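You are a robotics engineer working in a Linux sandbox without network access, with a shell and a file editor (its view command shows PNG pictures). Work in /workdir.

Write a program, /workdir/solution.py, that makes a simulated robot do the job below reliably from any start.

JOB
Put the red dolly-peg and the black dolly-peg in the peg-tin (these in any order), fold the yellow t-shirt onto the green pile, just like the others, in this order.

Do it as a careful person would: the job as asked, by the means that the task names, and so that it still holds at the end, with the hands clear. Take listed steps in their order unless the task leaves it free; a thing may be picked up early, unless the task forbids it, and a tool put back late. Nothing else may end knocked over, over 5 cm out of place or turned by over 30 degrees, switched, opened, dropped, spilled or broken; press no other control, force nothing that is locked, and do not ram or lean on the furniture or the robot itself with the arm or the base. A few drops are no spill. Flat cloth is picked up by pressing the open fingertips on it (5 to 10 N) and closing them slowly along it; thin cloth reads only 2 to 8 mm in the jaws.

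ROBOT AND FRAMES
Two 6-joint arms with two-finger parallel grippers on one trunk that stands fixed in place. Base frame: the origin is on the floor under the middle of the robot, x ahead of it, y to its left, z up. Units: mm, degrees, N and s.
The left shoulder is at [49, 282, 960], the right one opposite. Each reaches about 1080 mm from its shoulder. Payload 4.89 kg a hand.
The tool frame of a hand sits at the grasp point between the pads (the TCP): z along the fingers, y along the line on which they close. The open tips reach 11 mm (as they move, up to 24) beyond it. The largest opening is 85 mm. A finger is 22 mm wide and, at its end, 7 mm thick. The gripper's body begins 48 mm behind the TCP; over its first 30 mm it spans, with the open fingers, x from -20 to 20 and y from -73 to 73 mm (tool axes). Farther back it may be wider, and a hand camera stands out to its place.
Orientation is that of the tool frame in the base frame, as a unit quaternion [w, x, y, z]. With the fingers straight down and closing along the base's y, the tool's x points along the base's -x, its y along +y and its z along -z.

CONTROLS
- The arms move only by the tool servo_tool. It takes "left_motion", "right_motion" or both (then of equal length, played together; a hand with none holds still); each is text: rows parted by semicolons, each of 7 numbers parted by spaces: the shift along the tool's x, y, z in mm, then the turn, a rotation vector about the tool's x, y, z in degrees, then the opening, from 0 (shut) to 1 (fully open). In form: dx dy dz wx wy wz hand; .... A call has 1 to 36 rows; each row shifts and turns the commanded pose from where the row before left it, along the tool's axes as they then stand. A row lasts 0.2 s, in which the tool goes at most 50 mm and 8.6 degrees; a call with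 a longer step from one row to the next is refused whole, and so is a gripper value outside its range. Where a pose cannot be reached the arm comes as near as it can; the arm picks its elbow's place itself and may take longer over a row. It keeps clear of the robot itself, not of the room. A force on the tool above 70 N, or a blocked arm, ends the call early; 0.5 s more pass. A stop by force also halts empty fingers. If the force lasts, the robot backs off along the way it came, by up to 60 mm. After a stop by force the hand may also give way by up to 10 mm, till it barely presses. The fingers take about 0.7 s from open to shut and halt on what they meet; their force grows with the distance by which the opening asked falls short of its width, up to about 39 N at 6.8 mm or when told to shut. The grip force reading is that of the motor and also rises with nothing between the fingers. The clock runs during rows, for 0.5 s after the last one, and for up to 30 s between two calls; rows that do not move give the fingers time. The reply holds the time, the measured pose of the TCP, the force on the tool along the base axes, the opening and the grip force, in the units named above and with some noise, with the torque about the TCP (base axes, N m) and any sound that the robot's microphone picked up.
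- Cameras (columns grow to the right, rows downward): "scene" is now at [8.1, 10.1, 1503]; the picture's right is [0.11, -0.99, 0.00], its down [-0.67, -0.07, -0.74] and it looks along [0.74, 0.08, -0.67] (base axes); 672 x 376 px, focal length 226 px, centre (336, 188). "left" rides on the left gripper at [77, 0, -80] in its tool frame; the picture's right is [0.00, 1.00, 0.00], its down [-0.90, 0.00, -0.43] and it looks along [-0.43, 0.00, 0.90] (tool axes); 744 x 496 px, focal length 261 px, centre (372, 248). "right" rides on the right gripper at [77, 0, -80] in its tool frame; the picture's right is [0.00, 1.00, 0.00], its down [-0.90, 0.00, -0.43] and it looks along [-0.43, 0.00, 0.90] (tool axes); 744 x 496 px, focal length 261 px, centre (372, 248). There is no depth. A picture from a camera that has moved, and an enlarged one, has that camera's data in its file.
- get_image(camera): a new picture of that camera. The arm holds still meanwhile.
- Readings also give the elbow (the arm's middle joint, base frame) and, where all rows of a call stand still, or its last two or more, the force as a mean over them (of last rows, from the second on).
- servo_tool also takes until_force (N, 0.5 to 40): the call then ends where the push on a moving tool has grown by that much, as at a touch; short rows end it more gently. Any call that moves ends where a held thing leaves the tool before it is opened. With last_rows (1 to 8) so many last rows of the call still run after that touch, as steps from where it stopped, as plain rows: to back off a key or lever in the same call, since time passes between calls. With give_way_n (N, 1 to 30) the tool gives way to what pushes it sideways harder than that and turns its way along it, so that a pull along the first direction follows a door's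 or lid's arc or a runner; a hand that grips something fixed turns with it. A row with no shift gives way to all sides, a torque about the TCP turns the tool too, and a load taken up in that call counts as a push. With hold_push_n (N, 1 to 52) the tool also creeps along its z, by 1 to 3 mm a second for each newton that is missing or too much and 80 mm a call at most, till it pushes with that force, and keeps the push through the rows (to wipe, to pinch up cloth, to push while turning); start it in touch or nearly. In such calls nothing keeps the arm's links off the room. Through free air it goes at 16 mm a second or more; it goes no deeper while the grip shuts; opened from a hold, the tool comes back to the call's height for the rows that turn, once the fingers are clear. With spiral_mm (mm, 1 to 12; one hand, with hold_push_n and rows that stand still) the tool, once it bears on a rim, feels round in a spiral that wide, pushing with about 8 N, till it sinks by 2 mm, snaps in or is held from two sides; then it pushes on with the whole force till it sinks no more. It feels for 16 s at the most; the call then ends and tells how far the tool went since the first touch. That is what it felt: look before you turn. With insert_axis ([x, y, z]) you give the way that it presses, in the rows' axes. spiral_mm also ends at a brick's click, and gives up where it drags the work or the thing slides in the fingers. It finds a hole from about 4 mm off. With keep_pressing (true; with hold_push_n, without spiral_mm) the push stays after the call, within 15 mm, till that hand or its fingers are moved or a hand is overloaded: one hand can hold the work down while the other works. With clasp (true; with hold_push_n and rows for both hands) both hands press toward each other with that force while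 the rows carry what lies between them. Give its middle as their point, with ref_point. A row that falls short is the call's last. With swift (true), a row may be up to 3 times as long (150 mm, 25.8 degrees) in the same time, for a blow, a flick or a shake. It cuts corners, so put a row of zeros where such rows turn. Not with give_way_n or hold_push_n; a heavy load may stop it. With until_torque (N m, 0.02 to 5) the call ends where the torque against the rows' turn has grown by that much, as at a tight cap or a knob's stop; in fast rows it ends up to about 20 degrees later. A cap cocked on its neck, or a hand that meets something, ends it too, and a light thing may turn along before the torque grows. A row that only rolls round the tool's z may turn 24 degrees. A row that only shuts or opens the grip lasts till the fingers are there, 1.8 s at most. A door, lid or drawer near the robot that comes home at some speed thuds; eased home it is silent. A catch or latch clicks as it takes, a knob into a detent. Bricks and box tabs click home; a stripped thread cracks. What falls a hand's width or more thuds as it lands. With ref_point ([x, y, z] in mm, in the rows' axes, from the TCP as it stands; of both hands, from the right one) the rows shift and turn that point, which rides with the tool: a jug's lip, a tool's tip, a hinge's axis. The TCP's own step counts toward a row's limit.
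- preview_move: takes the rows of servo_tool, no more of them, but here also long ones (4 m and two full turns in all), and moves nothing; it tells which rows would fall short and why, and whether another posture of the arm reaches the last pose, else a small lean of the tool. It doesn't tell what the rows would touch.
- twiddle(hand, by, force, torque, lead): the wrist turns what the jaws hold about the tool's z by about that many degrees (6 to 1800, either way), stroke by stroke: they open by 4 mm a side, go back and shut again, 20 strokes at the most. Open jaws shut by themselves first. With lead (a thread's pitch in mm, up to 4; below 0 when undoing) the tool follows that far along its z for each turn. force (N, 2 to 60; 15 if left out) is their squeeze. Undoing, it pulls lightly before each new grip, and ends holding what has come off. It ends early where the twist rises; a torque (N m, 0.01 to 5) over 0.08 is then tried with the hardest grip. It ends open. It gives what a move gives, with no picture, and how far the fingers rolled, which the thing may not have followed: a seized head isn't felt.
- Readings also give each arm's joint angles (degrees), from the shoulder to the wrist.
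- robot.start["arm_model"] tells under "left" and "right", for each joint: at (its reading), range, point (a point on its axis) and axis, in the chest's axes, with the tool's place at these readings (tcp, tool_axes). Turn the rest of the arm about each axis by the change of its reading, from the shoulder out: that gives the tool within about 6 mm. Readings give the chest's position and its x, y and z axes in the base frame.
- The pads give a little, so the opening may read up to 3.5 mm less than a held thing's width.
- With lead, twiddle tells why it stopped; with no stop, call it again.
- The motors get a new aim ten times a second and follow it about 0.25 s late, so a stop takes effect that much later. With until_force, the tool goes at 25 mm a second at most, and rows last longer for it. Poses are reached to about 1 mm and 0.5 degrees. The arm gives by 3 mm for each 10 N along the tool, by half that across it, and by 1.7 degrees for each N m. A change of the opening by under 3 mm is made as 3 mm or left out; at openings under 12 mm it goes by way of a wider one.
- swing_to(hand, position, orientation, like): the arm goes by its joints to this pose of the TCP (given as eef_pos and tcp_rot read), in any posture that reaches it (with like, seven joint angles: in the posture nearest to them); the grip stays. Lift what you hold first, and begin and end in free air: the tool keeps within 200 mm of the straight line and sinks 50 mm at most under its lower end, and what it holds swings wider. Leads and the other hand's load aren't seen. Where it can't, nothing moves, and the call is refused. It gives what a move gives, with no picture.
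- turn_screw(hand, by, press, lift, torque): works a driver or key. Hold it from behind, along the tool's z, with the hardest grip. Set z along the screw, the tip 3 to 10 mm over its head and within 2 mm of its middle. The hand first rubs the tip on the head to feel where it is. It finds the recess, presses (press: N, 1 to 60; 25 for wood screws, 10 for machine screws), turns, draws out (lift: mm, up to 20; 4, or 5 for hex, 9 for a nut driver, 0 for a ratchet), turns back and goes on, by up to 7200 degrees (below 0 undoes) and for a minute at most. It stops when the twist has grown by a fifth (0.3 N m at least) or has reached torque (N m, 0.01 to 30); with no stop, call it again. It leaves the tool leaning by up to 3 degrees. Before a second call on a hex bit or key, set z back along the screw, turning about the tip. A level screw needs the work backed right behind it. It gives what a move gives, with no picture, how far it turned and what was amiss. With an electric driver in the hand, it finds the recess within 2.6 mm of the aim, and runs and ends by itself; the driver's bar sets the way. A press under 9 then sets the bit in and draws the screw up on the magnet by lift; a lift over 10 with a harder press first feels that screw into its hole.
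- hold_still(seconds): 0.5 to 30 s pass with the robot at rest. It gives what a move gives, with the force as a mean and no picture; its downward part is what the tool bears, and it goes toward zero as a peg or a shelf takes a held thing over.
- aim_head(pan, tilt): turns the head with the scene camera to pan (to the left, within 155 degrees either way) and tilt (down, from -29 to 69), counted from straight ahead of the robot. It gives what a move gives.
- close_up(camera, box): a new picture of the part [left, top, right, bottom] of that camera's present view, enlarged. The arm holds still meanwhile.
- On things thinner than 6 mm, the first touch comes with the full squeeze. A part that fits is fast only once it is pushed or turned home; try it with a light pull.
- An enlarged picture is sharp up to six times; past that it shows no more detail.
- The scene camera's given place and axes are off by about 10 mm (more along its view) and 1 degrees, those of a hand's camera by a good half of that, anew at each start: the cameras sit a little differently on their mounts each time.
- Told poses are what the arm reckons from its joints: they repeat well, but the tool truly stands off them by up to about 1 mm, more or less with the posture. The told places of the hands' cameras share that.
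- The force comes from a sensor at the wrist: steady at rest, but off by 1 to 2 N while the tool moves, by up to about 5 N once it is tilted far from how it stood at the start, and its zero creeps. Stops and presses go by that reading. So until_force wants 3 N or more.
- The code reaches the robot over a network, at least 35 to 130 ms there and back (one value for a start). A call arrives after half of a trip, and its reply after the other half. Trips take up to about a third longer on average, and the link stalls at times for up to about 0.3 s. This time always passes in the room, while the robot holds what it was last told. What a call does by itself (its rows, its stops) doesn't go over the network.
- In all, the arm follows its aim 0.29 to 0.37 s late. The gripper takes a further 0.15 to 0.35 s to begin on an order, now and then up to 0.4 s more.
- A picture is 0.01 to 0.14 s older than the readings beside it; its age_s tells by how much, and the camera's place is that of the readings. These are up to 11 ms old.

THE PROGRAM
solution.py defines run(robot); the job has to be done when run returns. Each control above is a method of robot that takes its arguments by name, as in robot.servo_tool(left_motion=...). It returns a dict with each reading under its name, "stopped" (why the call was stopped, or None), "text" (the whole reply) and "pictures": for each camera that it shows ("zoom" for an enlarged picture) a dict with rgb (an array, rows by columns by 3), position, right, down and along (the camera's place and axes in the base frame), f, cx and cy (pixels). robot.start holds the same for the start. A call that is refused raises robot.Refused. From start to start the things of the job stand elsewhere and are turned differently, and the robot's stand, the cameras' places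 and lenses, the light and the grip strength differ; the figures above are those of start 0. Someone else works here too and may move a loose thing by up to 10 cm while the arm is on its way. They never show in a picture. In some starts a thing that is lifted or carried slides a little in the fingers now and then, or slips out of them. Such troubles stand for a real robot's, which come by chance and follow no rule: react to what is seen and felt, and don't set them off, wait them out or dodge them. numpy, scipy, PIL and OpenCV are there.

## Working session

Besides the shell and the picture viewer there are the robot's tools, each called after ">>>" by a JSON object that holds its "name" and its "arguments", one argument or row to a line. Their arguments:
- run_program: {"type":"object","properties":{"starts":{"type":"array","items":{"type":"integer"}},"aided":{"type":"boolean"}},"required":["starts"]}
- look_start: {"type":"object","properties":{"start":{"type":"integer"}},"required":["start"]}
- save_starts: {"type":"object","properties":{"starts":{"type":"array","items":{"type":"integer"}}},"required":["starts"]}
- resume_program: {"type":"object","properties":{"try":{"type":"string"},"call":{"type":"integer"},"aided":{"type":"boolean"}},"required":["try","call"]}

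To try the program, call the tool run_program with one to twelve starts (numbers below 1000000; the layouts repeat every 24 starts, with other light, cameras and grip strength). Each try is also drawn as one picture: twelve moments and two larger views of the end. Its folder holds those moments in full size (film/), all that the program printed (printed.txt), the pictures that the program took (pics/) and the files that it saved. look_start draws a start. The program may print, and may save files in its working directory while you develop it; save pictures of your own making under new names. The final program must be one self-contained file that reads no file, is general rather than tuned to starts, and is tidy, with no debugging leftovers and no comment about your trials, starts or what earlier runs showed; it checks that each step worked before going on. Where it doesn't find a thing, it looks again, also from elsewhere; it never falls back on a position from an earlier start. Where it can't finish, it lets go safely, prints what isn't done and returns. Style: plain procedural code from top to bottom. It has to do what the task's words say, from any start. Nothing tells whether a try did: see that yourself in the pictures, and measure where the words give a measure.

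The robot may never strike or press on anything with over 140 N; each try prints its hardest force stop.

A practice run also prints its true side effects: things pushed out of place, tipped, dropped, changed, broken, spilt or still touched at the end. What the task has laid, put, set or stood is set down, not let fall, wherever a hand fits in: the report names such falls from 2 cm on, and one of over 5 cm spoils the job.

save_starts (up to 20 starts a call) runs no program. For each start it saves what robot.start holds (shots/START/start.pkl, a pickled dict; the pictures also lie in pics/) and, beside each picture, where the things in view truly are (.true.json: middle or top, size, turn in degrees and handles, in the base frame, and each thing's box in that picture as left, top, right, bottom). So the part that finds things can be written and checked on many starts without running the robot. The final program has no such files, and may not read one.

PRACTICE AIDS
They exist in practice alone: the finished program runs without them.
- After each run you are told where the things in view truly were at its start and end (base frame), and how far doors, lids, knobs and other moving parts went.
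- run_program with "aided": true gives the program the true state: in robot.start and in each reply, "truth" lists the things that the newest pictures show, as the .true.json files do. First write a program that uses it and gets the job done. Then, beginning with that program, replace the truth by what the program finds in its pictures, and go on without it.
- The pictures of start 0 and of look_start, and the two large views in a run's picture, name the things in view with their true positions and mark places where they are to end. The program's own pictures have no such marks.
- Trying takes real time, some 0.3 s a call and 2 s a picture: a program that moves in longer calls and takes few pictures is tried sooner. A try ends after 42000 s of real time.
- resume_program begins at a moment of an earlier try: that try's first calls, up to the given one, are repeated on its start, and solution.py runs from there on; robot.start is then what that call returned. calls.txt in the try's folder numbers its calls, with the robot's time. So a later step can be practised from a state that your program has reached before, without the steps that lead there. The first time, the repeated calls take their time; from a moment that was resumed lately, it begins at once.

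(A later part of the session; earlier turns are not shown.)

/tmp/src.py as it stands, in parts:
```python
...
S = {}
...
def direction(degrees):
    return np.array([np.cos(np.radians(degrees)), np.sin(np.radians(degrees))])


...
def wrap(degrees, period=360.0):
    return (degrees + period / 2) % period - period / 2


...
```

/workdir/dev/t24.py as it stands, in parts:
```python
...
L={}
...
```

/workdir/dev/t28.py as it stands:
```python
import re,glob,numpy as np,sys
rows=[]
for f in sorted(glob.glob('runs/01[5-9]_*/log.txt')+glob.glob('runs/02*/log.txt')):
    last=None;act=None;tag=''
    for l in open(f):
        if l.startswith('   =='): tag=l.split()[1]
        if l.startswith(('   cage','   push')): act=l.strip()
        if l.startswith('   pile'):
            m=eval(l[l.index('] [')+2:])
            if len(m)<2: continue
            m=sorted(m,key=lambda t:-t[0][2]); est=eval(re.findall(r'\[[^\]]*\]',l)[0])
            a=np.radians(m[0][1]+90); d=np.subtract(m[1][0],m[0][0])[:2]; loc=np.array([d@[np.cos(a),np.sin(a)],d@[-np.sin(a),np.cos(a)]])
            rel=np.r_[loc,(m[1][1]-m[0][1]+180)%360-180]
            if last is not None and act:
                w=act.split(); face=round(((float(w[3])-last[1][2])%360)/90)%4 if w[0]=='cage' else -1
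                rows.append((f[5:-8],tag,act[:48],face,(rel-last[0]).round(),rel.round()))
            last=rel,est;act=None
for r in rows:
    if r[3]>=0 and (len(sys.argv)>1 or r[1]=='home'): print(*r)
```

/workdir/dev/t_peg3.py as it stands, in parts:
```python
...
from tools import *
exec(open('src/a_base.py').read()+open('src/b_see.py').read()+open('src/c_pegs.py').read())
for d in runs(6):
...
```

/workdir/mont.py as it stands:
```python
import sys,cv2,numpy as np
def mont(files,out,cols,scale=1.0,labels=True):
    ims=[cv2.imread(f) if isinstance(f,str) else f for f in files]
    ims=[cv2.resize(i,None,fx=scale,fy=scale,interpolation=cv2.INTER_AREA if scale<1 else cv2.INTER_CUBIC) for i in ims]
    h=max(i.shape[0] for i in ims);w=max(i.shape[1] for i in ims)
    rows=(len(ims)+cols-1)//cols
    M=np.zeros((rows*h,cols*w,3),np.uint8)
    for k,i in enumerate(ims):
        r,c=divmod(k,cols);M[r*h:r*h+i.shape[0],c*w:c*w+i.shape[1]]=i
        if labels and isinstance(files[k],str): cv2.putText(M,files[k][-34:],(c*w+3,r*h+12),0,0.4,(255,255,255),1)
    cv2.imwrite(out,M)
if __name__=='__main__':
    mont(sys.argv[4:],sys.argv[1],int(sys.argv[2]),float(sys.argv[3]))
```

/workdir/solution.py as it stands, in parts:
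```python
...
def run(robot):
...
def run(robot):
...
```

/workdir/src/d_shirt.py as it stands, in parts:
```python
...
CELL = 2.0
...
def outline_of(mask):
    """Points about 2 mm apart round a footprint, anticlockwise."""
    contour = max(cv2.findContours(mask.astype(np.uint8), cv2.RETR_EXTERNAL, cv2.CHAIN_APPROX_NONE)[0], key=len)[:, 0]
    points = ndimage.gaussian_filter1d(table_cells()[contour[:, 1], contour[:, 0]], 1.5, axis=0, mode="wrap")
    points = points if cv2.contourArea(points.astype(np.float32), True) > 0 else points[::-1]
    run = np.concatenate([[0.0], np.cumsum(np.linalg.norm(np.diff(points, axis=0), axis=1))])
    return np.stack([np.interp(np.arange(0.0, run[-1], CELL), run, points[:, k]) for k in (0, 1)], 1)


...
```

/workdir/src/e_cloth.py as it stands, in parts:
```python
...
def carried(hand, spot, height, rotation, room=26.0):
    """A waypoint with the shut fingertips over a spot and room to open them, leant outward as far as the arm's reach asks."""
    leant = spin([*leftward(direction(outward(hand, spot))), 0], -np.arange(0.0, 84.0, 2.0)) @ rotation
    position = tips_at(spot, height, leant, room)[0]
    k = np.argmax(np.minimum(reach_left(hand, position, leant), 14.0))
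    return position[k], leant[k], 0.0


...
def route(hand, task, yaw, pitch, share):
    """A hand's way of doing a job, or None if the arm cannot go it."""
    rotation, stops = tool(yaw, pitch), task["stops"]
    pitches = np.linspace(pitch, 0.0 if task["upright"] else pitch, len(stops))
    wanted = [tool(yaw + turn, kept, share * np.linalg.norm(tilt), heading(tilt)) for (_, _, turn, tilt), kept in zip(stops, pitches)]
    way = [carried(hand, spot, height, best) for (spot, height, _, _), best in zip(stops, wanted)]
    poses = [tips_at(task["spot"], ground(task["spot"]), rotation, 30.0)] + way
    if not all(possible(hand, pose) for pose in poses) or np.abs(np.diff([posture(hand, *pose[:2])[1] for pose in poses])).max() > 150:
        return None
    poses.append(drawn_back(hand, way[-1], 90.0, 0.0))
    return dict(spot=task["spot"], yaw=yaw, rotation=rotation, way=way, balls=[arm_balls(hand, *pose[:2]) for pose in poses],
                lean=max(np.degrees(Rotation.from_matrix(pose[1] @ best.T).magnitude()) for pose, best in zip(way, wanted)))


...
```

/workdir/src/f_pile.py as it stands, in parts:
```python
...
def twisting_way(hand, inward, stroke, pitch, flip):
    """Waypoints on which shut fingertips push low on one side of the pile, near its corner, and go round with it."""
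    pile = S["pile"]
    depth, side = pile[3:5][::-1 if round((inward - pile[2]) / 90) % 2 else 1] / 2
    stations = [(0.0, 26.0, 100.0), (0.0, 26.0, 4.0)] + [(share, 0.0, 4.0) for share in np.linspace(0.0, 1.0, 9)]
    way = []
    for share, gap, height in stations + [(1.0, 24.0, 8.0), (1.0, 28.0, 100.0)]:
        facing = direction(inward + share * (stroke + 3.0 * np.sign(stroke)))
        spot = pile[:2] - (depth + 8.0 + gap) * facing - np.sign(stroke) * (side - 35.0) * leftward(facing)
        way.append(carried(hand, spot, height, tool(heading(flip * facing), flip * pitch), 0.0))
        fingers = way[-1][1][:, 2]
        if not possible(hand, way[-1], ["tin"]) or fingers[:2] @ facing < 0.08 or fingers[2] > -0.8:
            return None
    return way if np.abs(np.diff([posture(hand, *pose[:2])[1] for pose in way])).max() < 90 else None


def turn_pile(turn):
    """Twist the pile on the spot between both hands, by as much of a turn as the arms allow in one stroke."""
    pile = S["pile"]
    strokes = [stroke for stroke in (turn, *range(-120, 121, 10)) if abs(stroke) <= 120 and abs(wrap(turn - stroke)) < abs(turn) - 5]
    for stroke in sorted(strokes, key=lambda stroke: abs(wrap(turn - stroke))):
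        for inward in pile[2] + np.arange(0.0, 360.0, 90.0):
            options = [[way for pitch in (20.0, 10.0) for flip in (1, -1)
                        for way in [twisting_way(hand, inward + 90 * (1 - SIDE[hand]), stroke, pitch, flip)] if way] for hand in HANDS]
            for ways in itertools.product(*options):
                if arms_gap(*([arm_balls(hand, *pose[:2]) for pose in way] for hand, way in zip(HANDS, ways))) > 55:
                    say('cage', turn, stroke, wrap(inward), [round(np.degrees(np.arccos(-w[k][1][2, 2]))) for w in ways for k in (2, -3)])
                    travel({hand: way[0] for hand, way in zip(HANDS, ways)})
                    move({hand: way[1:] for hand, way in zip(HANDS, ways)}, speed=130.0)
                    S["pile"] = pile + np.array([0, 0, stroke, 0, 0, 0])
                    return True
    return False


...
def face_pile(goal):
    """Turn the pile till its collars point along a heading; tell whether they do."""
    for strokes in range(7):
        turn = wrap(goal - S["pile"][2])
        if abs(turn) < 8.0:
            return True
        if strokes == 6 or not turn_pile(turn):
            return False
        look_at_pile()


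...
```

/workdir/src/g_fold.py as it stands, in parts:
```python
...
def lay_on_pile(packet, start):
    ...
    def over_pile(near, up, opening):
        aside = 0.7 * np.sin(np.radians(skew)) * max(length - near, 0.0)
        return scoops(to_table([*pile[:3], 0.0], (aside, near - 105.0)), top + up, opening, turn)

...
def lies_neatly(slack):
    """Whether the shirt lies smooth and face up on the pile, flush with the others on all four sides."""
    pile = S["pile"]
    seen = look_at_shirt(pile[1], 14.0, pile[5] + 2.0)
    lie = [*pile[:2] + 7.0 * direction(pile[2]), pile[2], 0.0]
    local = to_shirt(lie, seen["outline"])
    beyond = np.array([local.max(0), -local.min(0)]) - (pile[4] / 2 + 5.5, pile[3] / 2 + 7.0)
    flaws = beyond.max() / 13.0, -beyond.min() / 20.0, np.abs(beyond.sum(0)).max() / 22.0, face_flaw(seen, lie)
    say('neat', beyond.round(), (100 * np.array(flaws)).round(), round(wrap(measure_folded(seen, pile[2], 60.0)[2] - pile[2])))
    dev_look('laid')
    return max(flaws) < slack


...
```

```bash
cd /workdir && python3 dev/t28.py all | grep -v " home " | cut -c1-110 | awk '{s=$5+0; print (s>0?"CCW":"CW "), $0}' | sort | cut -c1-105 | awk 'NR%1==0' | sed -e 's/ fetch cage//' -e 's/start//' | paste - - | head -50
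```

```text
CCW 015_19 121.3 90 -121.3 [20, 20, 20, 20] 2 [ 3. -2. -2.] [-2. -0. -2.]	CCW 015_19 168.2 50 -78.2 [8, 8, 8, 8] 3 [-6. -4.  1.] [-6.  1.  0.]
CCW 015_19 35.6 35.6 -125.6 [20, 20, 20, 20] 1 [ 4. -4.  0.] [ 2. -4. -2.]	CCW 015_23 150.3 120 -150.3 [19, 20, 20, 20] 2 [4. 7. 0.] [-2.  5. -2.]
CCW 015_23 37.3 37.3 -127.3 [20, 20, 20, 20] 1 [ 5. -5.  0.] [ 3. -1. -2.]	CCW 016_11 133.3 90 -133.3 [20, 20, 20, 20] 2 [ 2. -1. -2.] [-4. -2. -2.]
CCW 016_11 175.5 40 -85.5 [20, 20, 10, 10] 3 [-5. -4.  0.] [-6. -1.  0.]	CCW 016_11 43.3 43.3 -133.3 [20, 20, 20, 20] 1 [6. 2. 0.] [ 2. -0. -2.]
CCW 016_14 136.1 100 -136.1 [24, 20, 20, 15] 2 [3. 2. 0.] [-4.  4. -1.]	CCW 016_14 168.7 30 -78.7 [20, 20, 20, 19] 3 [-7. -6.  1.] [-6.  2. -1.]
CCW 016_14 34.6 34.6 -124.6 [21, 20, 20, 20] 1 [ 7.  0. -1.] [ 3.  4. -2.]	CCW 016_18 138.4 100 -138.4 [21, 20, 10, 10] 2 [ 4.  3. -1.] [-1.  2. -1.]
CCW 016_18 177.3 40 -87.3 [20, 20, 20, 20] 3 [-6. -4.  0.] [-5. -1.  0.]	CCW 016_18 39.6 39.6 -129.6 [20, 20, 20, 20] 1 [ 5. -1.  0.] [ 4.  0. -1.]
CCW 016_22 -172.0 60 -98.0 [10, 10, 20, 15] 3 [-3.  6.  1.] [-2.  1.  0.]	CCW 016_22 128.3 90 -128.3 [23, 20, 20, 15] 2 [-1. -1. -1.] [-3.  0. -1.]
CCW 016_22 41.0 41.0 -131.0 [21, 20, 20, 20] 1 [ 4. -1.  0.] [ 1. -1. -1.]	CCW 016_3 -179.5 40 -90.5 [20, 20, 20, 20] 3 [-3.  1.  0.] [-4.  1. -2.]
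CCW 016_3 138.0 100 -138.0 [21, 20, 20, 20] 2 [-0.  1. -1.] [-5.  3. -3.]	CCW 016_3 39.0 39.0 -129.0 [20, 20, 20, 20] 1 [6. 0. 0.] [ 1.  3. -3.]
CCW 016_4 131.6 90 -131.6 [20, 20, 20, 20] 2 [-5. -6. -4.] [-9. -3. -6.]	CCW 016_4 176.1 40 -86.1 [20, 20, 10, 10] 3 [-4. -1.  0.] [-3.  2. -2.]
CCW 016_4 39.0 39.0 -129.0 [20, 20, 20, 20] 1 [ 9. -1.  2.] [-0. -4. -4.]	CCW 016_8 135.8 90 -135.8 [21, 20, 20, 20] 2 [ 1.  0. -2.] [-3. -2. -3.]
CCW 016_8 175.8 40 -85.8 [20, 20, 10, 10] 3 [-6. -5. -1.] [-5. -2. -1.]	CCW 016_8 45.8 45.8 -135.8 [20, 20, 20, 20] 1 [4. 0. 1.] [ 1. -2. -2.]
CCW 017_12 138.4 100 -138.4 [20, 20, 20, 20] 2 [ 3.  2. -1.] [-3.  1. -1.]	CCW 017_12 160.6 20 -70.6 [20, 20, 20, 20] 3 [-4. -2.  0.] [-6. -1.  0.]
CCW 017_12 38.8 38.8 -128.8 [20, 20, 20, 20] 1 [ 4. -1.  0.] [ 1. -0. -1.]	CCW 017_13 137.5 90 -137.5 [21, 20, 20, 20] 2 [ 2. -1.  0.] [-5. -3.  0.]
CCW 017_13 158.2 20 -68.2 [20, 20, 20, 20] 3 [-4.  0.  1.] [-7. -2.  0.]	CCW 017_13 52.1 52.1 -142.1 [20, 20, 20, 20] 1 [ 4. -0. -1.] [-1. -3. -1.]
CCW 017_16 152.2 110 -152.2 [23, 20, 20, 20] 2 [-2.  2. -1.] [-3. -1. -2.]	CCW 017_16 44.4 44.4 -134.4 [20, 20, 20, 20] 1 [5. 0. 0.] [ 2. -1. -2.]
CCW 017_19 137.3 100 -137.3 [20, 20, 10, 10] 2 [ 5.  6. -2.] [-0.  7. -3.]	CCW 017_19 167.8 30 -77.8 [20, 20, 20, 20] 3 [-7. -6.  1.] [-6.  1. -1.]
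CCW 017_19 36.3 36.3 -126.3 [20, 20, 20, 20] 1 [ 7. -1.  0.] [ 6.  7. -3.]	CCW 017_2 143.4 100 -143.4 [23, 20, 20, 20] 2 [-0.  1. -2.] [-4. -0. -3.]
CCW 017_2 173.1 30 -83.1 [20, 20, 20, 20] 3 [-6. -6.  0.] [-4. -1. -1.]	CCW 017_2 46.5 46.5 -136.5 [21, 20, 20, 20] 1 [4. 0. 1.] [ 0.  0. -2.]
CCW 017_21 152.1 110 -152.1 [24, 20, 10, 10] 2 [-2.  4. -5.] [-8.  2. -7.]	CCW 017_21 46.7 46.7 -136.7 [20, 20, 20, 20] 1 [ 7. -1.  1.] [-1.  1. -6.]
CCW 017_23 150.0 110 -150.0 [21, 20, 20, 20] 2 [ 1.  4. -1.] [-3.  2. -3.]	CCW 017_23 39.5 39.5 -129.5 [20, 20, 20, 20] 1 [ 6. -1.  0.] [ 3.  2. -3.]
CCW 017_6 shake cage 115.3 100 -139.5 [20, 20, 20, 20] 0 [-5. -3.  0.] [ 1. -1.  1.]	CCW 017_6 shake cage 152.6 40 -86.7 [20, 20, 20, 20] 1 [-6. -8. -1.] [6. 1. 1.]
CCW 017_6 shake cage 17.5 17.5 -131.7 [20, 20, 20, 20] 3 [1. 4. 0.] [2. 2. 1.]	CW  015_0 -172.4 -120 -7.6 [8, 31, 20, 20] 0 [-4.  9.  1.] [-4.  2. -1.]
CW  015_0 -57.0 -57.0 -33.0 [20, 21, 20, 20] 1 [7. 1. 0.] [ 3.  4. -1.]	CW  015_10 -148.9 -110 -31.1 [8, 33, 20, 20] 0 [ 2.  4. -1.] [ 1.  8. -4.]
CW  015_10 -44.9 -44.9 -45.1 [20, 20, 20, 20] 1 [ 6. -0.  3.] [ 7.  7. -1.]	CW  015_22 -175.2 -110 -4.8 [8, 36, 10, 20] 0 [0. 5. 2.] [-1.  2.  0.]
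CW  015_22 -69.1 -69.1 -20.9 [20, 30, 20, 20] 1 [3. 3. 1.] [2. 5. 1.]	CW  015_9 -11.0 -11.0 -79.0 [20, 23, 20, 20] 1 [ 1. -0.  0.] [ 4.  5. -1.]
CW  015_9 -173.6 -120 -6.4 [8, 35, 20, 20] 0 [-3.  8. -1.] [-1.  3. -2.]	CW  015_9 -69.3 -69.3 -20.7 [20, 24, 20, 20] 1 [4. 3. 1.] [ 3.  6. -1.]
CW  015_9 -9.2 -9.2 -80.8 [20, 23, 20, 20] 1 [-0.  0.  0.] [ 3.  5. -1.]	CW  015_9 -9.3 -9.3 -80.7 [20, 24, 20, 20] 1 [-1. -1.  0.] [ 3.  5. -1.]
CW  016_10 -141.8 -90 -38.2 [20, 33, 20, 20] 0 [-1.  1. -1.] [-2.  3. -4.]	CW  016_10 -52.2 -52.2 -37.8 [20, 20, 20, 20] 1 [ 5. -4.  1.] [ 3. -1. -3.]
CW  016_12 -138.4 -90 -41.6 [10, 30, 20, 20] 0 [2. 5. 0.] [-5.  6. -1.]	CW  016_12 -45.9 -45.9 -44.1 [20, 20, 20, 20] 1 [ 4. -3.  1.] [-1.  3.  0.]
CW  016_12 160.5 -60 -70.5 [10, 35, 20, 20] 3 [-5. -3.  0.] [-7.  2. -1.]	CW  016_15 -161.7 -100 -18.3 [10, 33, 20, 20] 0 [2. 0. 2.] [-2.  1. -2.]
CW  016_15 -66.5 -66.5 -23.5 [20, 27, 20, 20] 1 [ 6. 11.  5.] [ 5. 13.  3.]	CW  016_17 -172.5 -120 -7.5 [10, 31, 20, 20] 0 [-0.  8.  2.] [-1.  4.  0.]
CW  016_17 -55.6 -55.6 -34.4 [20, 23, 20, 20] 1 [ 5. -2. -1.] [ 3.  2. -1.]	CW  016_20 -161.0 -100 -19.0 [10, 31, 20, 20] 0 [ 4. -3.  0.] [ 1. -0. -4.]
CW  016_20 -63.2 -63.2 -26.8 [20, 25, 20, 20] 1 [ 5. -2.  1.] [ 6. -2. -3.]	CW  017_0 -170.2 -120 -9.8 [10, 35, 20, 20] 0 [1. 6. 2.] [0. 0. 1.]
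CW  017_0 -51.5 -51.5 -38.5 [20, 24, 20, 20] 1 [ 7. 12.  3.] [ 7. 12.  4.]	CW  017_6 -150.1 -100 -29.9 [20, 33, 20, 20] 0 [ 1. -5.  0.] [ 3. -4. -3.]
CW  017_6 -51.0 -51.0 -39.0 [20, 20, 20, 20] 1 [ 9. 13.  5.] [12. 10.  2.]	CW  017_7 -170.0 -120 -10.0 [20, 34, 10, 10] 0 [-2.  4.  3.] [-1.  1.  2.]
CW  017_7 -42.4 -42.4 -47.6 [20, 20, 20, 20] 1 [8. 8. 2.] [7. 9. 4.]	CW  017_9 -172.6 -120 -7.4 [10, 31, 10, 10] 0 [-2.  7.  1.] [-0.  4.  0.]
CW  017_9 -53.8 -53.8 -36.2 [20, 21, 20, 20] 1 [7. 7. 3.] [ 6. 11.  3.]	
```

```bash
cd /workdir && ls runs/017_start21 runs/017_start21/film; ls runs/017_start21/pics | wc -l; ls runs/017_start21/pics | (head -6; echo ...; tail -8); head -c 600 runs/017_start21/calls.txt; echo; tail -3 runs/017_start21/calls.txt | cut -c1-250; cat runs/017_start21/pics/$(ls runs/017_start21/pics | grep json | grep -v true | tail -1) | head -c 700; echo; cat dev/t24.py | head -30 | cut -c1-220; cat dev/tools.py | head -40
```

```text
runs/017_start21:
calls.txt
film
film.png
log.txt
pics
pics.pkl
printed.txt
solution.py

runs/017_start21/film:
00_0s.png
01_14s.png
02_45s.png
03_65s.png
04_84s.png
05_117s.png
06_143s.png
07_187s.png
08_226s.png
09_276s.png
10_348s.png
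11_408s.png
168
000_left.json
000_left.png
000_right.json
000_right.png
000_scene.json
000_scene.png
...
1 1.2 s aim_head
2 3.3 s servo_tool
3 3.4 s get_image
4 3.6 s close_up
5 5.9 s servo_tool
6 7.0 s hold_still
7 7.1 s get_image
8 7.3 s get_image
9 8.9 s servo_tool
10 10.0 s hold_still
11 10.1 s get_image
12 10.3 s get_image
13 12.5 s servo_tool
14 13.6 s hold_still
15 13.7 s get_image
16 13.9 s get_image
17 15.5 s servo_tool
18 16.6 s hold_still
19 16.8 s get_image
20 16.9 s get_image
21 25.1 s servo_tool
22 25.2 s close_up
23 25.6 s close_up
24 25.9 s close_up
25 29.7 s servo_tool
26 29.8 s get_image
27 31.8 s servo_tool
28 33.3 s servo_tool
29 34.9 s servo_tool
30 36.5 s servo_tool
31 39.7 
202 404.2 s servo_tool
203 407.4 s servo_tool
204 407.5 s close_up
{"position": [12.7, 6.9, 1511.7], "right": [0.0705, -0.9975, 0.0], "down": [-0.5999, -0.0424, -0.7989], "along": [0.797, 0.0563, -0.6014], "f": 1458.4, "cx": -143.1, "cy": -30.3, "age_s": 0.045}
import sys; sys.path.insert(0,'dev')
from t12 import *
import re,time
L={}
for n in (14,16,15,13,12):
    for r in runs(n):
        k=int(r.split('start')[1].split('_')[0])
        l=[l for l in open(f'runs/{r}/log.txt') if 'edges' in l]
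        if l and k not in L: L[k]=[np.array(eval(x)) for x in re.findall(r'\[[^\]]*\]',l[0])[:3]]
if __name__=='__main__':
  for k in sorted(L):
    e,tin,pile=L[k]; tin=tin.copy(); tin[:2]-=5.5*G['unit'](tin[:2]); tin[3:]=163.5,95.5,39.7
    S.update(table=740.,edges=tuple(e),tin=tin,pile=pile); out=[]
    lying=None
    for i in range(2):
        p=G['plan_placing'](lying,peg=(np.array([720.,-100,748]),20.))
        if p is None: out.append(None); break
        (pitch,off),pos,rot=p; p0,r0=G['peg_grip'](np.zeros(3),0.,pitch,off)
        mid=pos+rot@r0.T@(-p0); ax=rot@r0.T@[1,0,0]
        room=G['tin_clearance']((pos+G['hand_shape'](28.)@rot.T)[None])[0]
        out.append('gap %.0f room %.0f tilt %.0f side %.0f'%(mid[2]-752,room,np.degrees(np.arccos(-rot[2,2])),(mid[:2]-tin[:2])@G['leftward'](G['direction'](tin[2]))))
        lying=(mid,G['heading'](ax))
    print(k,e[0],tin[:3].round(),pile[:3].round(),out)
import pickle,numpy as np,cv2,sys,glob,os
sys.path.insert(0,'/workdir')
from mont import mont
def load(d):
    D=pickle.load(open(f'/workdir/runs/{d}/pics.pkl','rb'))
    for p in D['pics']: p['rgb']=np.ascontiguousarray(cv2.imdecode(p['png'],1)[...,::-1])
    return D
def bgr(p,label=None):
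    im=np.ascontiguousarray((p['rgb'] if isinstance(p,dict) else p)[...,::-1])
    if label is None and isinstance(p,dict): label='%d %s'%(p['n'],p['tag'])
    if label: cv2.putText(im,label,(4,22),0,.7,(0,0,0),4);cv2.putText(im,label,(4,22),0,.7,(255,255,255),1)
    return im
def runs(n):
    return sorted([os.path.basename(d) for d in glob.glob('/workdir/runs/%03d_*'%n)],key=lambda s:int(s.split('start')[1].split('_')[0]))
```

```bash
cd /workdir && rm -rf dev/bak017 && cp -r src dev/bak017 && python3 - <<'E'
import re
def sub(f,a,b):
    s=open(f).read(); assert s.count(a)==1,(f,a,s.count(a)); open(f,'w').write(s.replace(a,b))
sub('src/e_cloth.py','pitches = np.linspace(pitch, 0.0 if task["upright"] else pitch, len(stops))','pitches = np.linspace(pitch, 0.0 if task["upright"] else np.clip(pitch, -20.0, 20.0), len(stops))')
sub('src/g_fold.py','(aside, near - 105.0)','(aside, near - 111.0)')
sub('src/g_fold.py','lie = [*pile[:2] + 7.0 * direction(pile[2]), pile[2], 0.0]','lie = [*pile[:3], 0.0]')
sub('src/f_pile.py','''    strokes = [stroke for stroke in (turn, *range(-120, 121, 10)) if abs(stroke) <= 120 and abs(wrap(turn - stroke)) < abs(turn) - 5]
    for stroke in sorted(strokes, key=lambda stroke: abs(wrap(turn - stroke))):
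''','''    for stroke in np.sign(turn) * np.array([size for size in (abs(turn), *range(120, 0, -10)) if size <= min(abs(turn), 120)]):
''')
sub('src/f_pile.py','''    """Turn the pile till its collars point along a heading; tell whether they do."""
    for strokes in range(7):
        turn = wrap(goal - S["pile"][2])
        if abs(turn) < 8.0:
            return True
        if strokes == 6 or not turn_pile(turn):
            return False
''','''    """Turn the pile, anticlockwise where that is not much farther, till its collars point along a heading; tell whether they do."""
    for strokes in range(7):
        turn = wrap(goal - S["pile"][2] - 60.0) + 60.0
        if abs(turn) < 8.0:
            return True
        if strokes == 6 or not (turn_pile(turn) or (turn > 120 and turn_pile(turn - 360.0))):
            return False
''')
sub('src/f_pile.py','fingers[:2] @ facing < 0.08','fingers[:2] @ facing < 0.15')
E
cat > dev/t31.py <<'E'
from t24 import *
log=[]
G['say']=lambda *a:log.append(a)
G['travel']=G['move']=lambda *a,**k:None
G['look_at_pile']=lambda:S['pile']
for k in sorted(L):
    e,tin,pile=L[k]; tin=tin.copy(); tin[:2]-=5.5*G['unit'](tin[:2]); tin[3:]=163.5,95.5,39.7
    pile=pile.copy(); pile[3:5]=214,178; home=pile.copy(); y=max(-435.,e[1]+135)
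    if pile[1]>y+35: pile[:2]=min(pile[0],e[0]+190),y
    S.update(table=740.,edges=tuple(e),tin=tin,pile=pile); y0=G['work_middle'](); out=[]
    for dy in (0,30):
        jobs=[G['fold_job'](np.array([e[0]+380,y0+dy+s*73.]),np.array([e[0]-13,y0+dy+s*73.]),22.*s,50.) for s in (-1,1)]
        c,p=G['plan_jobs'](*jobs)
        out.append(p and ' '.join('%d/%d/h%d'%(r['yaw'],np.degrees(np.arccos(-r['rotation'][2,2])),(r['way'][-1][0]+22*r['way'][-1][1][:,2])[2]-740) for r in p.values()))
    pile[:2]=e[0]+150,min(y0-275,-250); log.clear(); t=time.time()
    a=G['face_pile'](180.); b=G['face_pile'](home[2])
    print(k,int(e[0]),int(y0),out,a,b,' '.join('%d(%d)'%(l[2],max(l[4])) for l in log if l[0]=='cage'),'%.1fs'%(time.time()-t))
E
python3 dev/t31.py
```

```text
0 588 0 ['68/20/h32 -68/20/h32', '68/24/h32 -68/20/h32'] True True 60(10) 90(20) 41(20) 40(20) 100(21) 28(20) 3.9s
1 590 0 ['63/20/h32 -63/20/h32', '68/24/h32 -68/20/h32'] True True 30(20) 90(20) 46(20) 40(20) 100(21) 53(20) 4.0s
2 590 0 ['63/20/h32 -63/20/h32', '68/24/h32 -68/20/h32'] True True 40(20) 90(20) 46(20) 40(20) 100(21) 43(20) 4.1s
3 590 0 ['63/20/h32 -63/20/h32', '68/24/h32 -68/20/h32'] True True 50(20) 90(21) 45(20) 40(20) 100(21) 34(20) 4.0s
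4 590 0 ['63/20/h32 -63/20/h32', '68/24/h32 -68/20/h32'] True True 40(20) 100(21) 41(20) 40(20) 100(21) 38(20) 3.6s
5 590 0 ['63/20/h32 -63/20/h32', '68/24/h32 -68/20/h32'] True True 30(20) 90(20) 43(20) 40(20) 100(21) 56(20) 4.2s
6 588 0 ['68/20/h32 -68/20/h32', '68/24/h32 -68/20/h32'] True True 70(20) 90(21) 45(20) 40(20) 100(21) 14(20) 3.6s
7 590 0 ['63/20/h32 -63/20/h32', '68/24/h32 -68/20/h32'] True True 60(20) 90(20) 42(20) 40(20) 100(21) 27(20) 3.2s
8 590 0 ['63/20/h32 -63/20/h32', '68/24/h32 -68/20/h32'] True True 40(20) 90(21) 48(20) 40(20) 100(21) 41(20) 3.6s
9 590 0 ['63/20/h32 -63/20/h32', '68/24/h32 -68/20/h32'] True True 60(20) 90(20) 42(20) 40(20) 100(21) 27(20) 3.5s
10 590 0 ['63/20/h32 -63/20/h32', '68/24/h32 -68/20/h32'] True True 80(20) 90(20) 42(20) 40(20) 100(21) 2.8s
11 590 0 ['63/20/h32 -63/20/h32', '68/24/h32 -68/20/h32'] True True 40(20) 100(21) 38(20) 40(20) 100(21) 41(20) 3.3s
12 590 9 ['63/20/h32 -68/20/h32', '53/20/h43 -68/20/h32'] True True 30(20) 90(20) 43(20) 40(20) 100(20) 56(20) 3.9s
13 590 0 ['63/20/h32 -63/20/h32', '68/24/h32 -68/20/h32'] True True 20(20) 100(21) 40(20) 40(20) 100(21) 59(20) 3.7s
14 638 0 ['58/35/h37 -58/35/h37', '43/29/h54 -58/30/h37'] True True 40(20) 90(23) 41(21) 40(20) 100(26) 48(21) 2.7s
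15 590 0 ['63/20/h32 -63/20/h32', '68/24/h32 -68/20/h32'] True True 60(20) 100(21) 38(20) 40(20) 100(21) 21(20) 3.1s
16 590 12 ['63/20/h32 -68/20/h32', '63/25/h32 -63/15/h32'] True True 20(20) 100(20) 40(20) 40(20) 100(20) 59(20) 3.8s
17 590 0 ['63/20/h32 -63/20/h32', '68/24/h32 -68/20/h32'] True True 50(20) 100(21) 41(20) 40(20) 100(21) 28(20) 3.4s
18 590 0 ['63/20/h32 -63/20/h32', '68/24/h32 -68/20/h32'] True True 40(20) 100(21) 38(20) 40(20) 100(21) 41(20) 3.4s
19 590 87 ['63/30/h32 -68/15/h32', '53/29/h43 -63/10/h31'] True True 40(20) 90(20) 42(20) 50(10) 90(20) 47(20) 3.7s
20 590 0 ['63/20/h32 -63/20/h32', '68/24/h32 -68/20/h32'] True True 60(20) 100(21) 38(20) 40(20) 100(21) 21(20) 3.4s
22 638 41 ['53/34/h43 -48/25/h49', '43/34/h54 -63/30/h32'] True True 60(20) 90(21) 38(20) 50(20) 90(22) 32(20) 2.7s
23 590 42 ['63/25/h32 -63/15/h32', '68/29/h32 -68/15/h32'] True True 20(20) 90(20) 45(20) 50(10) 90(20) 64(20) 4.1s
```

```bash
cd /workdir && python3 - <<'E'
def sub(f,a,b):
    s=open(f).read(); assert s.count(a)==1,(f,a,s.count(a)); open(f,'w').write(s.replace(a,b))
sub('src/e_cloth.py','''    way = [carried(hand, spot, height, best) for (spot, height, _, _), best in zip(stops, wanted)]
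''','''    way = [carried(hand, spot, height, best) for (spot, height, _, _), best in zip(stops, wanted)]
    if stops[-1][0][0] < S["edges"][0]:
        # Beyond the table's edge the gripper's body may sink below the top, so that the tips still end low.
        position, tilted, _ = way[-1]
        position[2] = min(position[2], S["table"] + stops[-1][1] + 20.0 - 22.0 * tilted[2, 2])
''')
E
cat > final.sh <<'E'
#!/bin/sh
cd /workdir; cat src/*.py | grep -vE '^\s*(say|tag|dev_look)\(' > solution.py; python3 -m pyflakes solution.py; python3 -c "import ast;ast.parse(open('solution.py').read())"; grep -nE 'LOG|say\(|tag\(|dev_|truth|open\(' solution.py; wc -l solution.py; awk 'length>135' solution.py | wc -l; md5sum solution.py
E
chmod +x final.sh; ./final.sh; python3 dev/t31.py | cut -c1-100 | sed -n '1p;13p;15p;20p;22p'; grep -n -B3 -A1 '^# ----' solution.py | head -70; cat dev/l12.py
```

```text
1803 solution.py
1
74832063e01dc885908c04a784999f45  solution.py
0 588 0 ['68/20/h32 -68/20/h32', '68/24/h32 -68/20/h32'] True True 60(10) 90(20) 41(20) 40(20) 100(2
12 590 9 ['63/20/h32 -68/20/h32', '53/20/h32 -68/20/h32'] True True 30(20) 90(20) 43(20) 40(20) 100(
14 638 0 ['58/35/h32 -58/35/h32', '43/29/h32 -58/30/h32'] True True 40(20) 90(23) 41(21) 40(20) 100(
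19 590 87 ['63/30/h32 -68/15/h32', '53/29/h32 -63/10/h31'] True True 40(20) 90(20) 42(20) 50(10) 90(
22 638 41 ['53/34/h32 -48/25/h32', '43/34/h32 -63/30/h32'] True True 60(20) 90(21) 38(20) 50(20) 90(
19-    """A step cannot be finished."""
20-
21-
22:# ---------------------------------------------------------------- geometry
23-
--
51-    return np.array([xy[0], xy[1], S["table"] + height])
52-
53-
54:# ---------------------------------------------------------------- arms
55-
--
267-    S["aim"] = {hand: (*measured(hand), min(grip_width(hand), FULL_OPENING)) for hand in HANDS}
268-
269-
270:# ---------------------------------------------------------------- pictures
271-
--
376-    return np.array(middle), max(sizes), min(sizes), wrap(angle + (0 if sizes[0] >= sizes[1] else 90), 180)
377-
378-
379:# ---------------------------------------------------------------- camera calibration
380-
--
439-    return np.mean(np.abs(misfit(errors)) < 1.0)
440-
441-
442:# ---------------------------------------------------------------- the room
443-
--
614-    return take(hand)
615-
616-
617:# ---------------------------------------------------------------- pegs
618-
--
820-
821-
822-
823:# ---------------------------------------------------------------- seeing the shirt
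824-
--
1038-    return np.percentile(value_at(seen["height"], to_table(lie, grid((-120, 60), (121, 380), 8.0))), 95)
1039-
1040-
1041:# ---------------------------------------------------------------- handling cloth
1042-
--
1213-    return let_go(path({hand: plan[hand]["way"] for hand in plan}, speed))
1214-
1215-
1216:# ---------------------------------------------------------------- spreading the shirt
1217-
--
1402-    raise GiveUp("the shirt could not be spread out")
1403-
1404-
1405:# ---------------------------------------------------------------- sliding and turning the pile
1406-
--
1538-            return
1539-
1540-
1541:# ---------------------------------------------------------------- folding the shirt
1542-
--
1673-    return seen and good_packet(fold_top(seen), slack)
1674-
1675-
1676:# ---------------------------------------------------------------- laying the shirt on the pile
from l4 import *
def one(k):
    G,w=make(k,src='e14'); S=G['S']; w.lay(900,700,0); w.c.run(.1); G['make_room']()
    w.lay(w.edges[0]+228,G['work_middle'](),np.random.default_rng(k).uniform(-5,5)); w.c.run(.3)
    G['vary'](G['VARIANTS'].get(k,{})); G.update(begin=lambda r:0,survey=lambda:True,put_pegs_in_tin=lambda d:d.extend(['red','black']))
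    return finish(G,w,k,lambda:G['final_run'](S['robot']))
if __name__=='__main__': sheet(pmap(one,[int(a) for a in sys.argv[1:]]),cols=None if len(sys.argv)>9 else 10) if 0 else mont([im for f in pmap(one,[int(a) for a in sys.argv[1:]]) for im in f+[0*f[0]]*(-len(f)%10)],'/workdir/v/a.png',10)
python3.13: No module named pyflakes
```

```bash
cd /workdir && python3 - <<'E'
s=open('src/c_pegs.py').read(); open('src/c_pegs.py','w').write(s.rstrip('\n')+'\n')
def sub(f,a,b):
    s=open(f).read(); assert s.count(a)==1,(f,a,s.count(a)); open(f,'w').write(s.replace(a,b))
sub('src/f_pile.py','"""Turn the pile, anticlockwise where that is not much farther, till its collars point along a heading; tell whether they do."""','"""Turn the pile, long turns anticlockwise, till its collars point along a heading; tell whether they do."""')
E
cat > dev/lint.py <<'E'
import ast,builtins,sys
t=ast.parse(open('solution.py').read())
top={}
for n in t.body:
    if isinstance(n,(ast.FunctionDef,ast.ClassDef)): top[n.name]=n
    elif isinstance(n,(ast.Import,ast.ImportFrom)): top.update({(a.asname or a.name):n for a in n.names})
    elif isinstance(n,ast.Assign): top.update({x.id:n for tg in n.targets for x in ast.walk(tg) if isinstance(x,ast.Name)})
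loads={x.id for x in ast.walk(t) if isinstance(x,ast.Name) and isinstance(x.ctx,ast.Load)}
print('unused globals',[k for k in top if k not in loads and k!='run'])
for f in t.body:
    if isinstance(f,ast.FunctionDef):
        st={x.id for x in ast.walk(f) if isinstance(x,ast.Name) and isinstance(x.ctx,ast.Store)}|{x.arg for x in ast.walk(f) if isinstance(x,ast.arg)}|{x.name for x in ast.walk(f) if isinstance(x,(ast.FunctionDef,ast.ExceptHandler)) and x is not f}
        ld={x.id for x in ast.walk(f) if isinstance(x,ast.Name) and isinstance(x.ctx,ast.Load)}
        und=[x for x in ld-st if x not in top and not hasattr(builtins,x)]; un=[x for x in st-ld if x not in('_',None)]; sh=[x for x in st if x in top]
        if und or un or sh: print(f.name,'undefined',und,'unused',un,'shadows',sh)
E
sed -i 's/python3 -m pyflakes solution.py;/python3 dev\/lint.py;/' final.sh; ./final.sh; cd dev && (time python3 l12.py 21 22 19 12 2>&1 | tail -12 | cut -c1-200); for k in 21 22 19 12; do grep -E "^   (packet|neat|cage)" /tmp/log$k.txt | cut -c1-110; done; cd ..; md5sum solution.py
```

```text
unused globals []
outline_of undefined [] unused [] shadows ['run']
1802 solution.py
1
0152ca83ceb465a497fd737fb4bd6339  solution.py
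  File "/workdir/dev/l12.py", line 7, in <module>
    if __name__=='__main__': sheet(pmap(one,[int(a) for a in sys.argv[1:]]),cols=None if len(sys.argv)>9 else 10) if 0 else mont([im for f in pmap(one,[int(a) for a in sys.argv[1:]]) for im in f+[0*f[
                                                                                                                                              ~~~~^^^^^^^^^^^^^^^^^^^^^^^^^^^^^^^^^^^^
  File "/workdir/dev/world.py", line 226, in pmap
    with mp.get_context('fork').Pool(2) as p: return p.map(f, items, 1)
                                                     ~~~~~^^^^^^^^^^^^^
    return self._map_async(func, iterable, mapstar, chunksize).get()
           ~~~~~~~~~~~~~~~~~~~~~~~~~~~~~~~~~~~~~~~~~~~~~~~~~~~~~~~^^
    raise self._value
KeyError: 21
   packet [811.9, 42.2, 182.8, 0.0, 191.6, 188.9] [16.0, 17.0, 31.0, 52.0, 54.0]
   cage 188.1 60.0 -98.1 [20, 20, 20, 16]
   cage 127.4 80.0 -127.4 [22, 20, 20, 18]
   cage 39.4 39.4 -129.4 [21, 20, 20, 20]
   packet [812.0, 42.2, 182.8, 0.0, 191.2, 188.9] [17.0, 17.0, 31.0, 52.0, 54.0]
   neat [[3.0, -21.0], [3.0, -4.0]] [22.0, 106.0, 116.0, 49.0] 0
   packet [783.4, 41.3, 180.7, 0.0, 158.2, 171.8] [142.0, 83.0, 7.0, -14.0, 54.0]
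   cage 168.7 30.0 -85.7 [25, 28, 20, 19]
   cage 168.6 30.0 -85.6 [25, 28, 20, 19]
   cage 168.6 30.0 -85.6 [25, 28, 20, 19]
   cage 168.5 30.0 -85.5 [25, 28, 20, 18]
   cage 168.6 30.0 -85.6 [25, 28, 20, 19]
   cage 168.7 30.0 -85.7 [25, 28, 20, 19]
   cage 125.4 70.0 -132.4 [27, 20, 20, 18]
   cage 125.4 70.0 -132.4 [28, 20, 20, 18]
   cage 125.3 70.0 -132.3 [28, 20, 20, 18]
   cage 125.5 70.0 -132.5 [28, 20, 20, 19]
   cage 125.4 70.0 -132.4 [28, 20, 20, 18]
   cage 125.3 70.0 -132.3 [28, 20, 20, 18]
   packet [763.7, 88.6, 181.6, 0.0, 192.9, 189.9] [15.0, 23.0, 18.0, 45.0, 44.0]
   cage 173.1 40.0 -83.1 [20, 20, 10, 10]
   cage 130.9 90.0 -130.9 [20, 20, 20, 20]
   cage 35.6 35.6 -125.6 [20, 20, 20, 20]
   packet [763.7, 88.7, 181.7, 0.0, 192.9, 190.1] [15.0, 24.0, 19.0, 45.0, 44.0]
   neat [[8.0, -12.0], [-4.0, -1.0]] [60.0, 62.0, 60.0, 49.0] -3
   cage 181.7 40.0 -83.6 [20, 20, 10, 10]
   cage 140.4 90.0 -132.3 [20, 20, 20, 20]
   cage 44.6 44.6 -126.5 [20, 20, 20, 20]
   neat [[8.0, -18.0], [-4.0, 3.0]] [60.0, 89.0, 66.0, 49.0] -3
0152ca83ceb465a497fd737fb4bd6339  solution.py
real	8m48.994s
user	9m21.186s
sys	0m0.709s
grep: /tmp/log21.txt: No such file or directory
grep: /tmp/log12.txt: No such file or directory
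```

```bash
cd /workdir && python3 - <<'E'
def sub(f,a,b):
    s=open(f).read(); assert s.count(a)==1,(f,a,s.count(a)); open(f,'w').write(s.replace(a,b))
sub('src/d_shirt.py','''    run = np.concatenate([[0.0], np.cumsum(np.linalg.norm(np.diff(points, axis=0), axis=1))])
    return np.stack([np.interp(np.arange(0.0, run[-1], CELL), run, points[:, k]) for k in (0, 1)], 1)''','''    along = np.concatenate([[0.0], np.cumsum(np.linalg.norm(np.diff(points, axis=0), axis=1))])
    return np.stack([np.interp(np.arange(0.0, along[-1], CELL), along, points[:, k]) for k in (0, 1)], 1)''')
E
./final.sh; awk 'length>135' solution.py; ls runs | sed 's/.*start//' | sort -n | uniq | tr '\n' ' '; ls shots | tr '\n' ' '; df -h /workdir | tail -1; pgrep -fa l12.py
```

```text
unused globals []
1802 solution.py
1
a9607ed2addd2f10e507bb95a4512e8c  solution.py
    leaving = [over_pile(length + back, 12.0 + up, 22.0) for back, up in ((0, 0), (0, 0), (8, 0), (25, 0), (50, 5), (65, 30), (70, 70))]
0 1 2 3 4 5 6 7 8 9 10 11 12 13 14 15 16 17 18 19 20 21 22 23 24 0 1 10 11 12 13 14 15 16 17 18 19 2 20 21 22 23 3 4 5 6 7 8 9 /dev/vda        252G  7.1G   75G   9% /
```

```bash
cd /workdir && python3 - <<'E'
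def sub(f,a,b):
    s=open(f).read(); assert s.count(a)==1,(f,a,s.count(a)); open(f,'w').write(s.replace(a,b))
sub('src/g_fold.py','''    leaving = [over_pile(length + back, 12.0 + up, 22.0) for back, up in ((0, 0), (0, 0), (8, 0), (25, 0), (50, 5), (65, 30), (70, 70))]
''','''    leaving = [over_pile(length + back, 12.0 + up, 22.0)
               for back, up in ((0, 0), (0, 0), (8, 0), (25, 0), (50, 5), (65, 30), (70, 70))]
''')
E
./final.sh; rm -rf dev/bak018; cp -r src dev/bak018; python3 -c "import solution; print(solution.run)"; rm -rf __pycache__
```

```text
unused globals []
1803 solution.py
0
b6127da1d58caab788dc53d256b11980  solution.py
<function run at 0x7f6ed0e58220>
```

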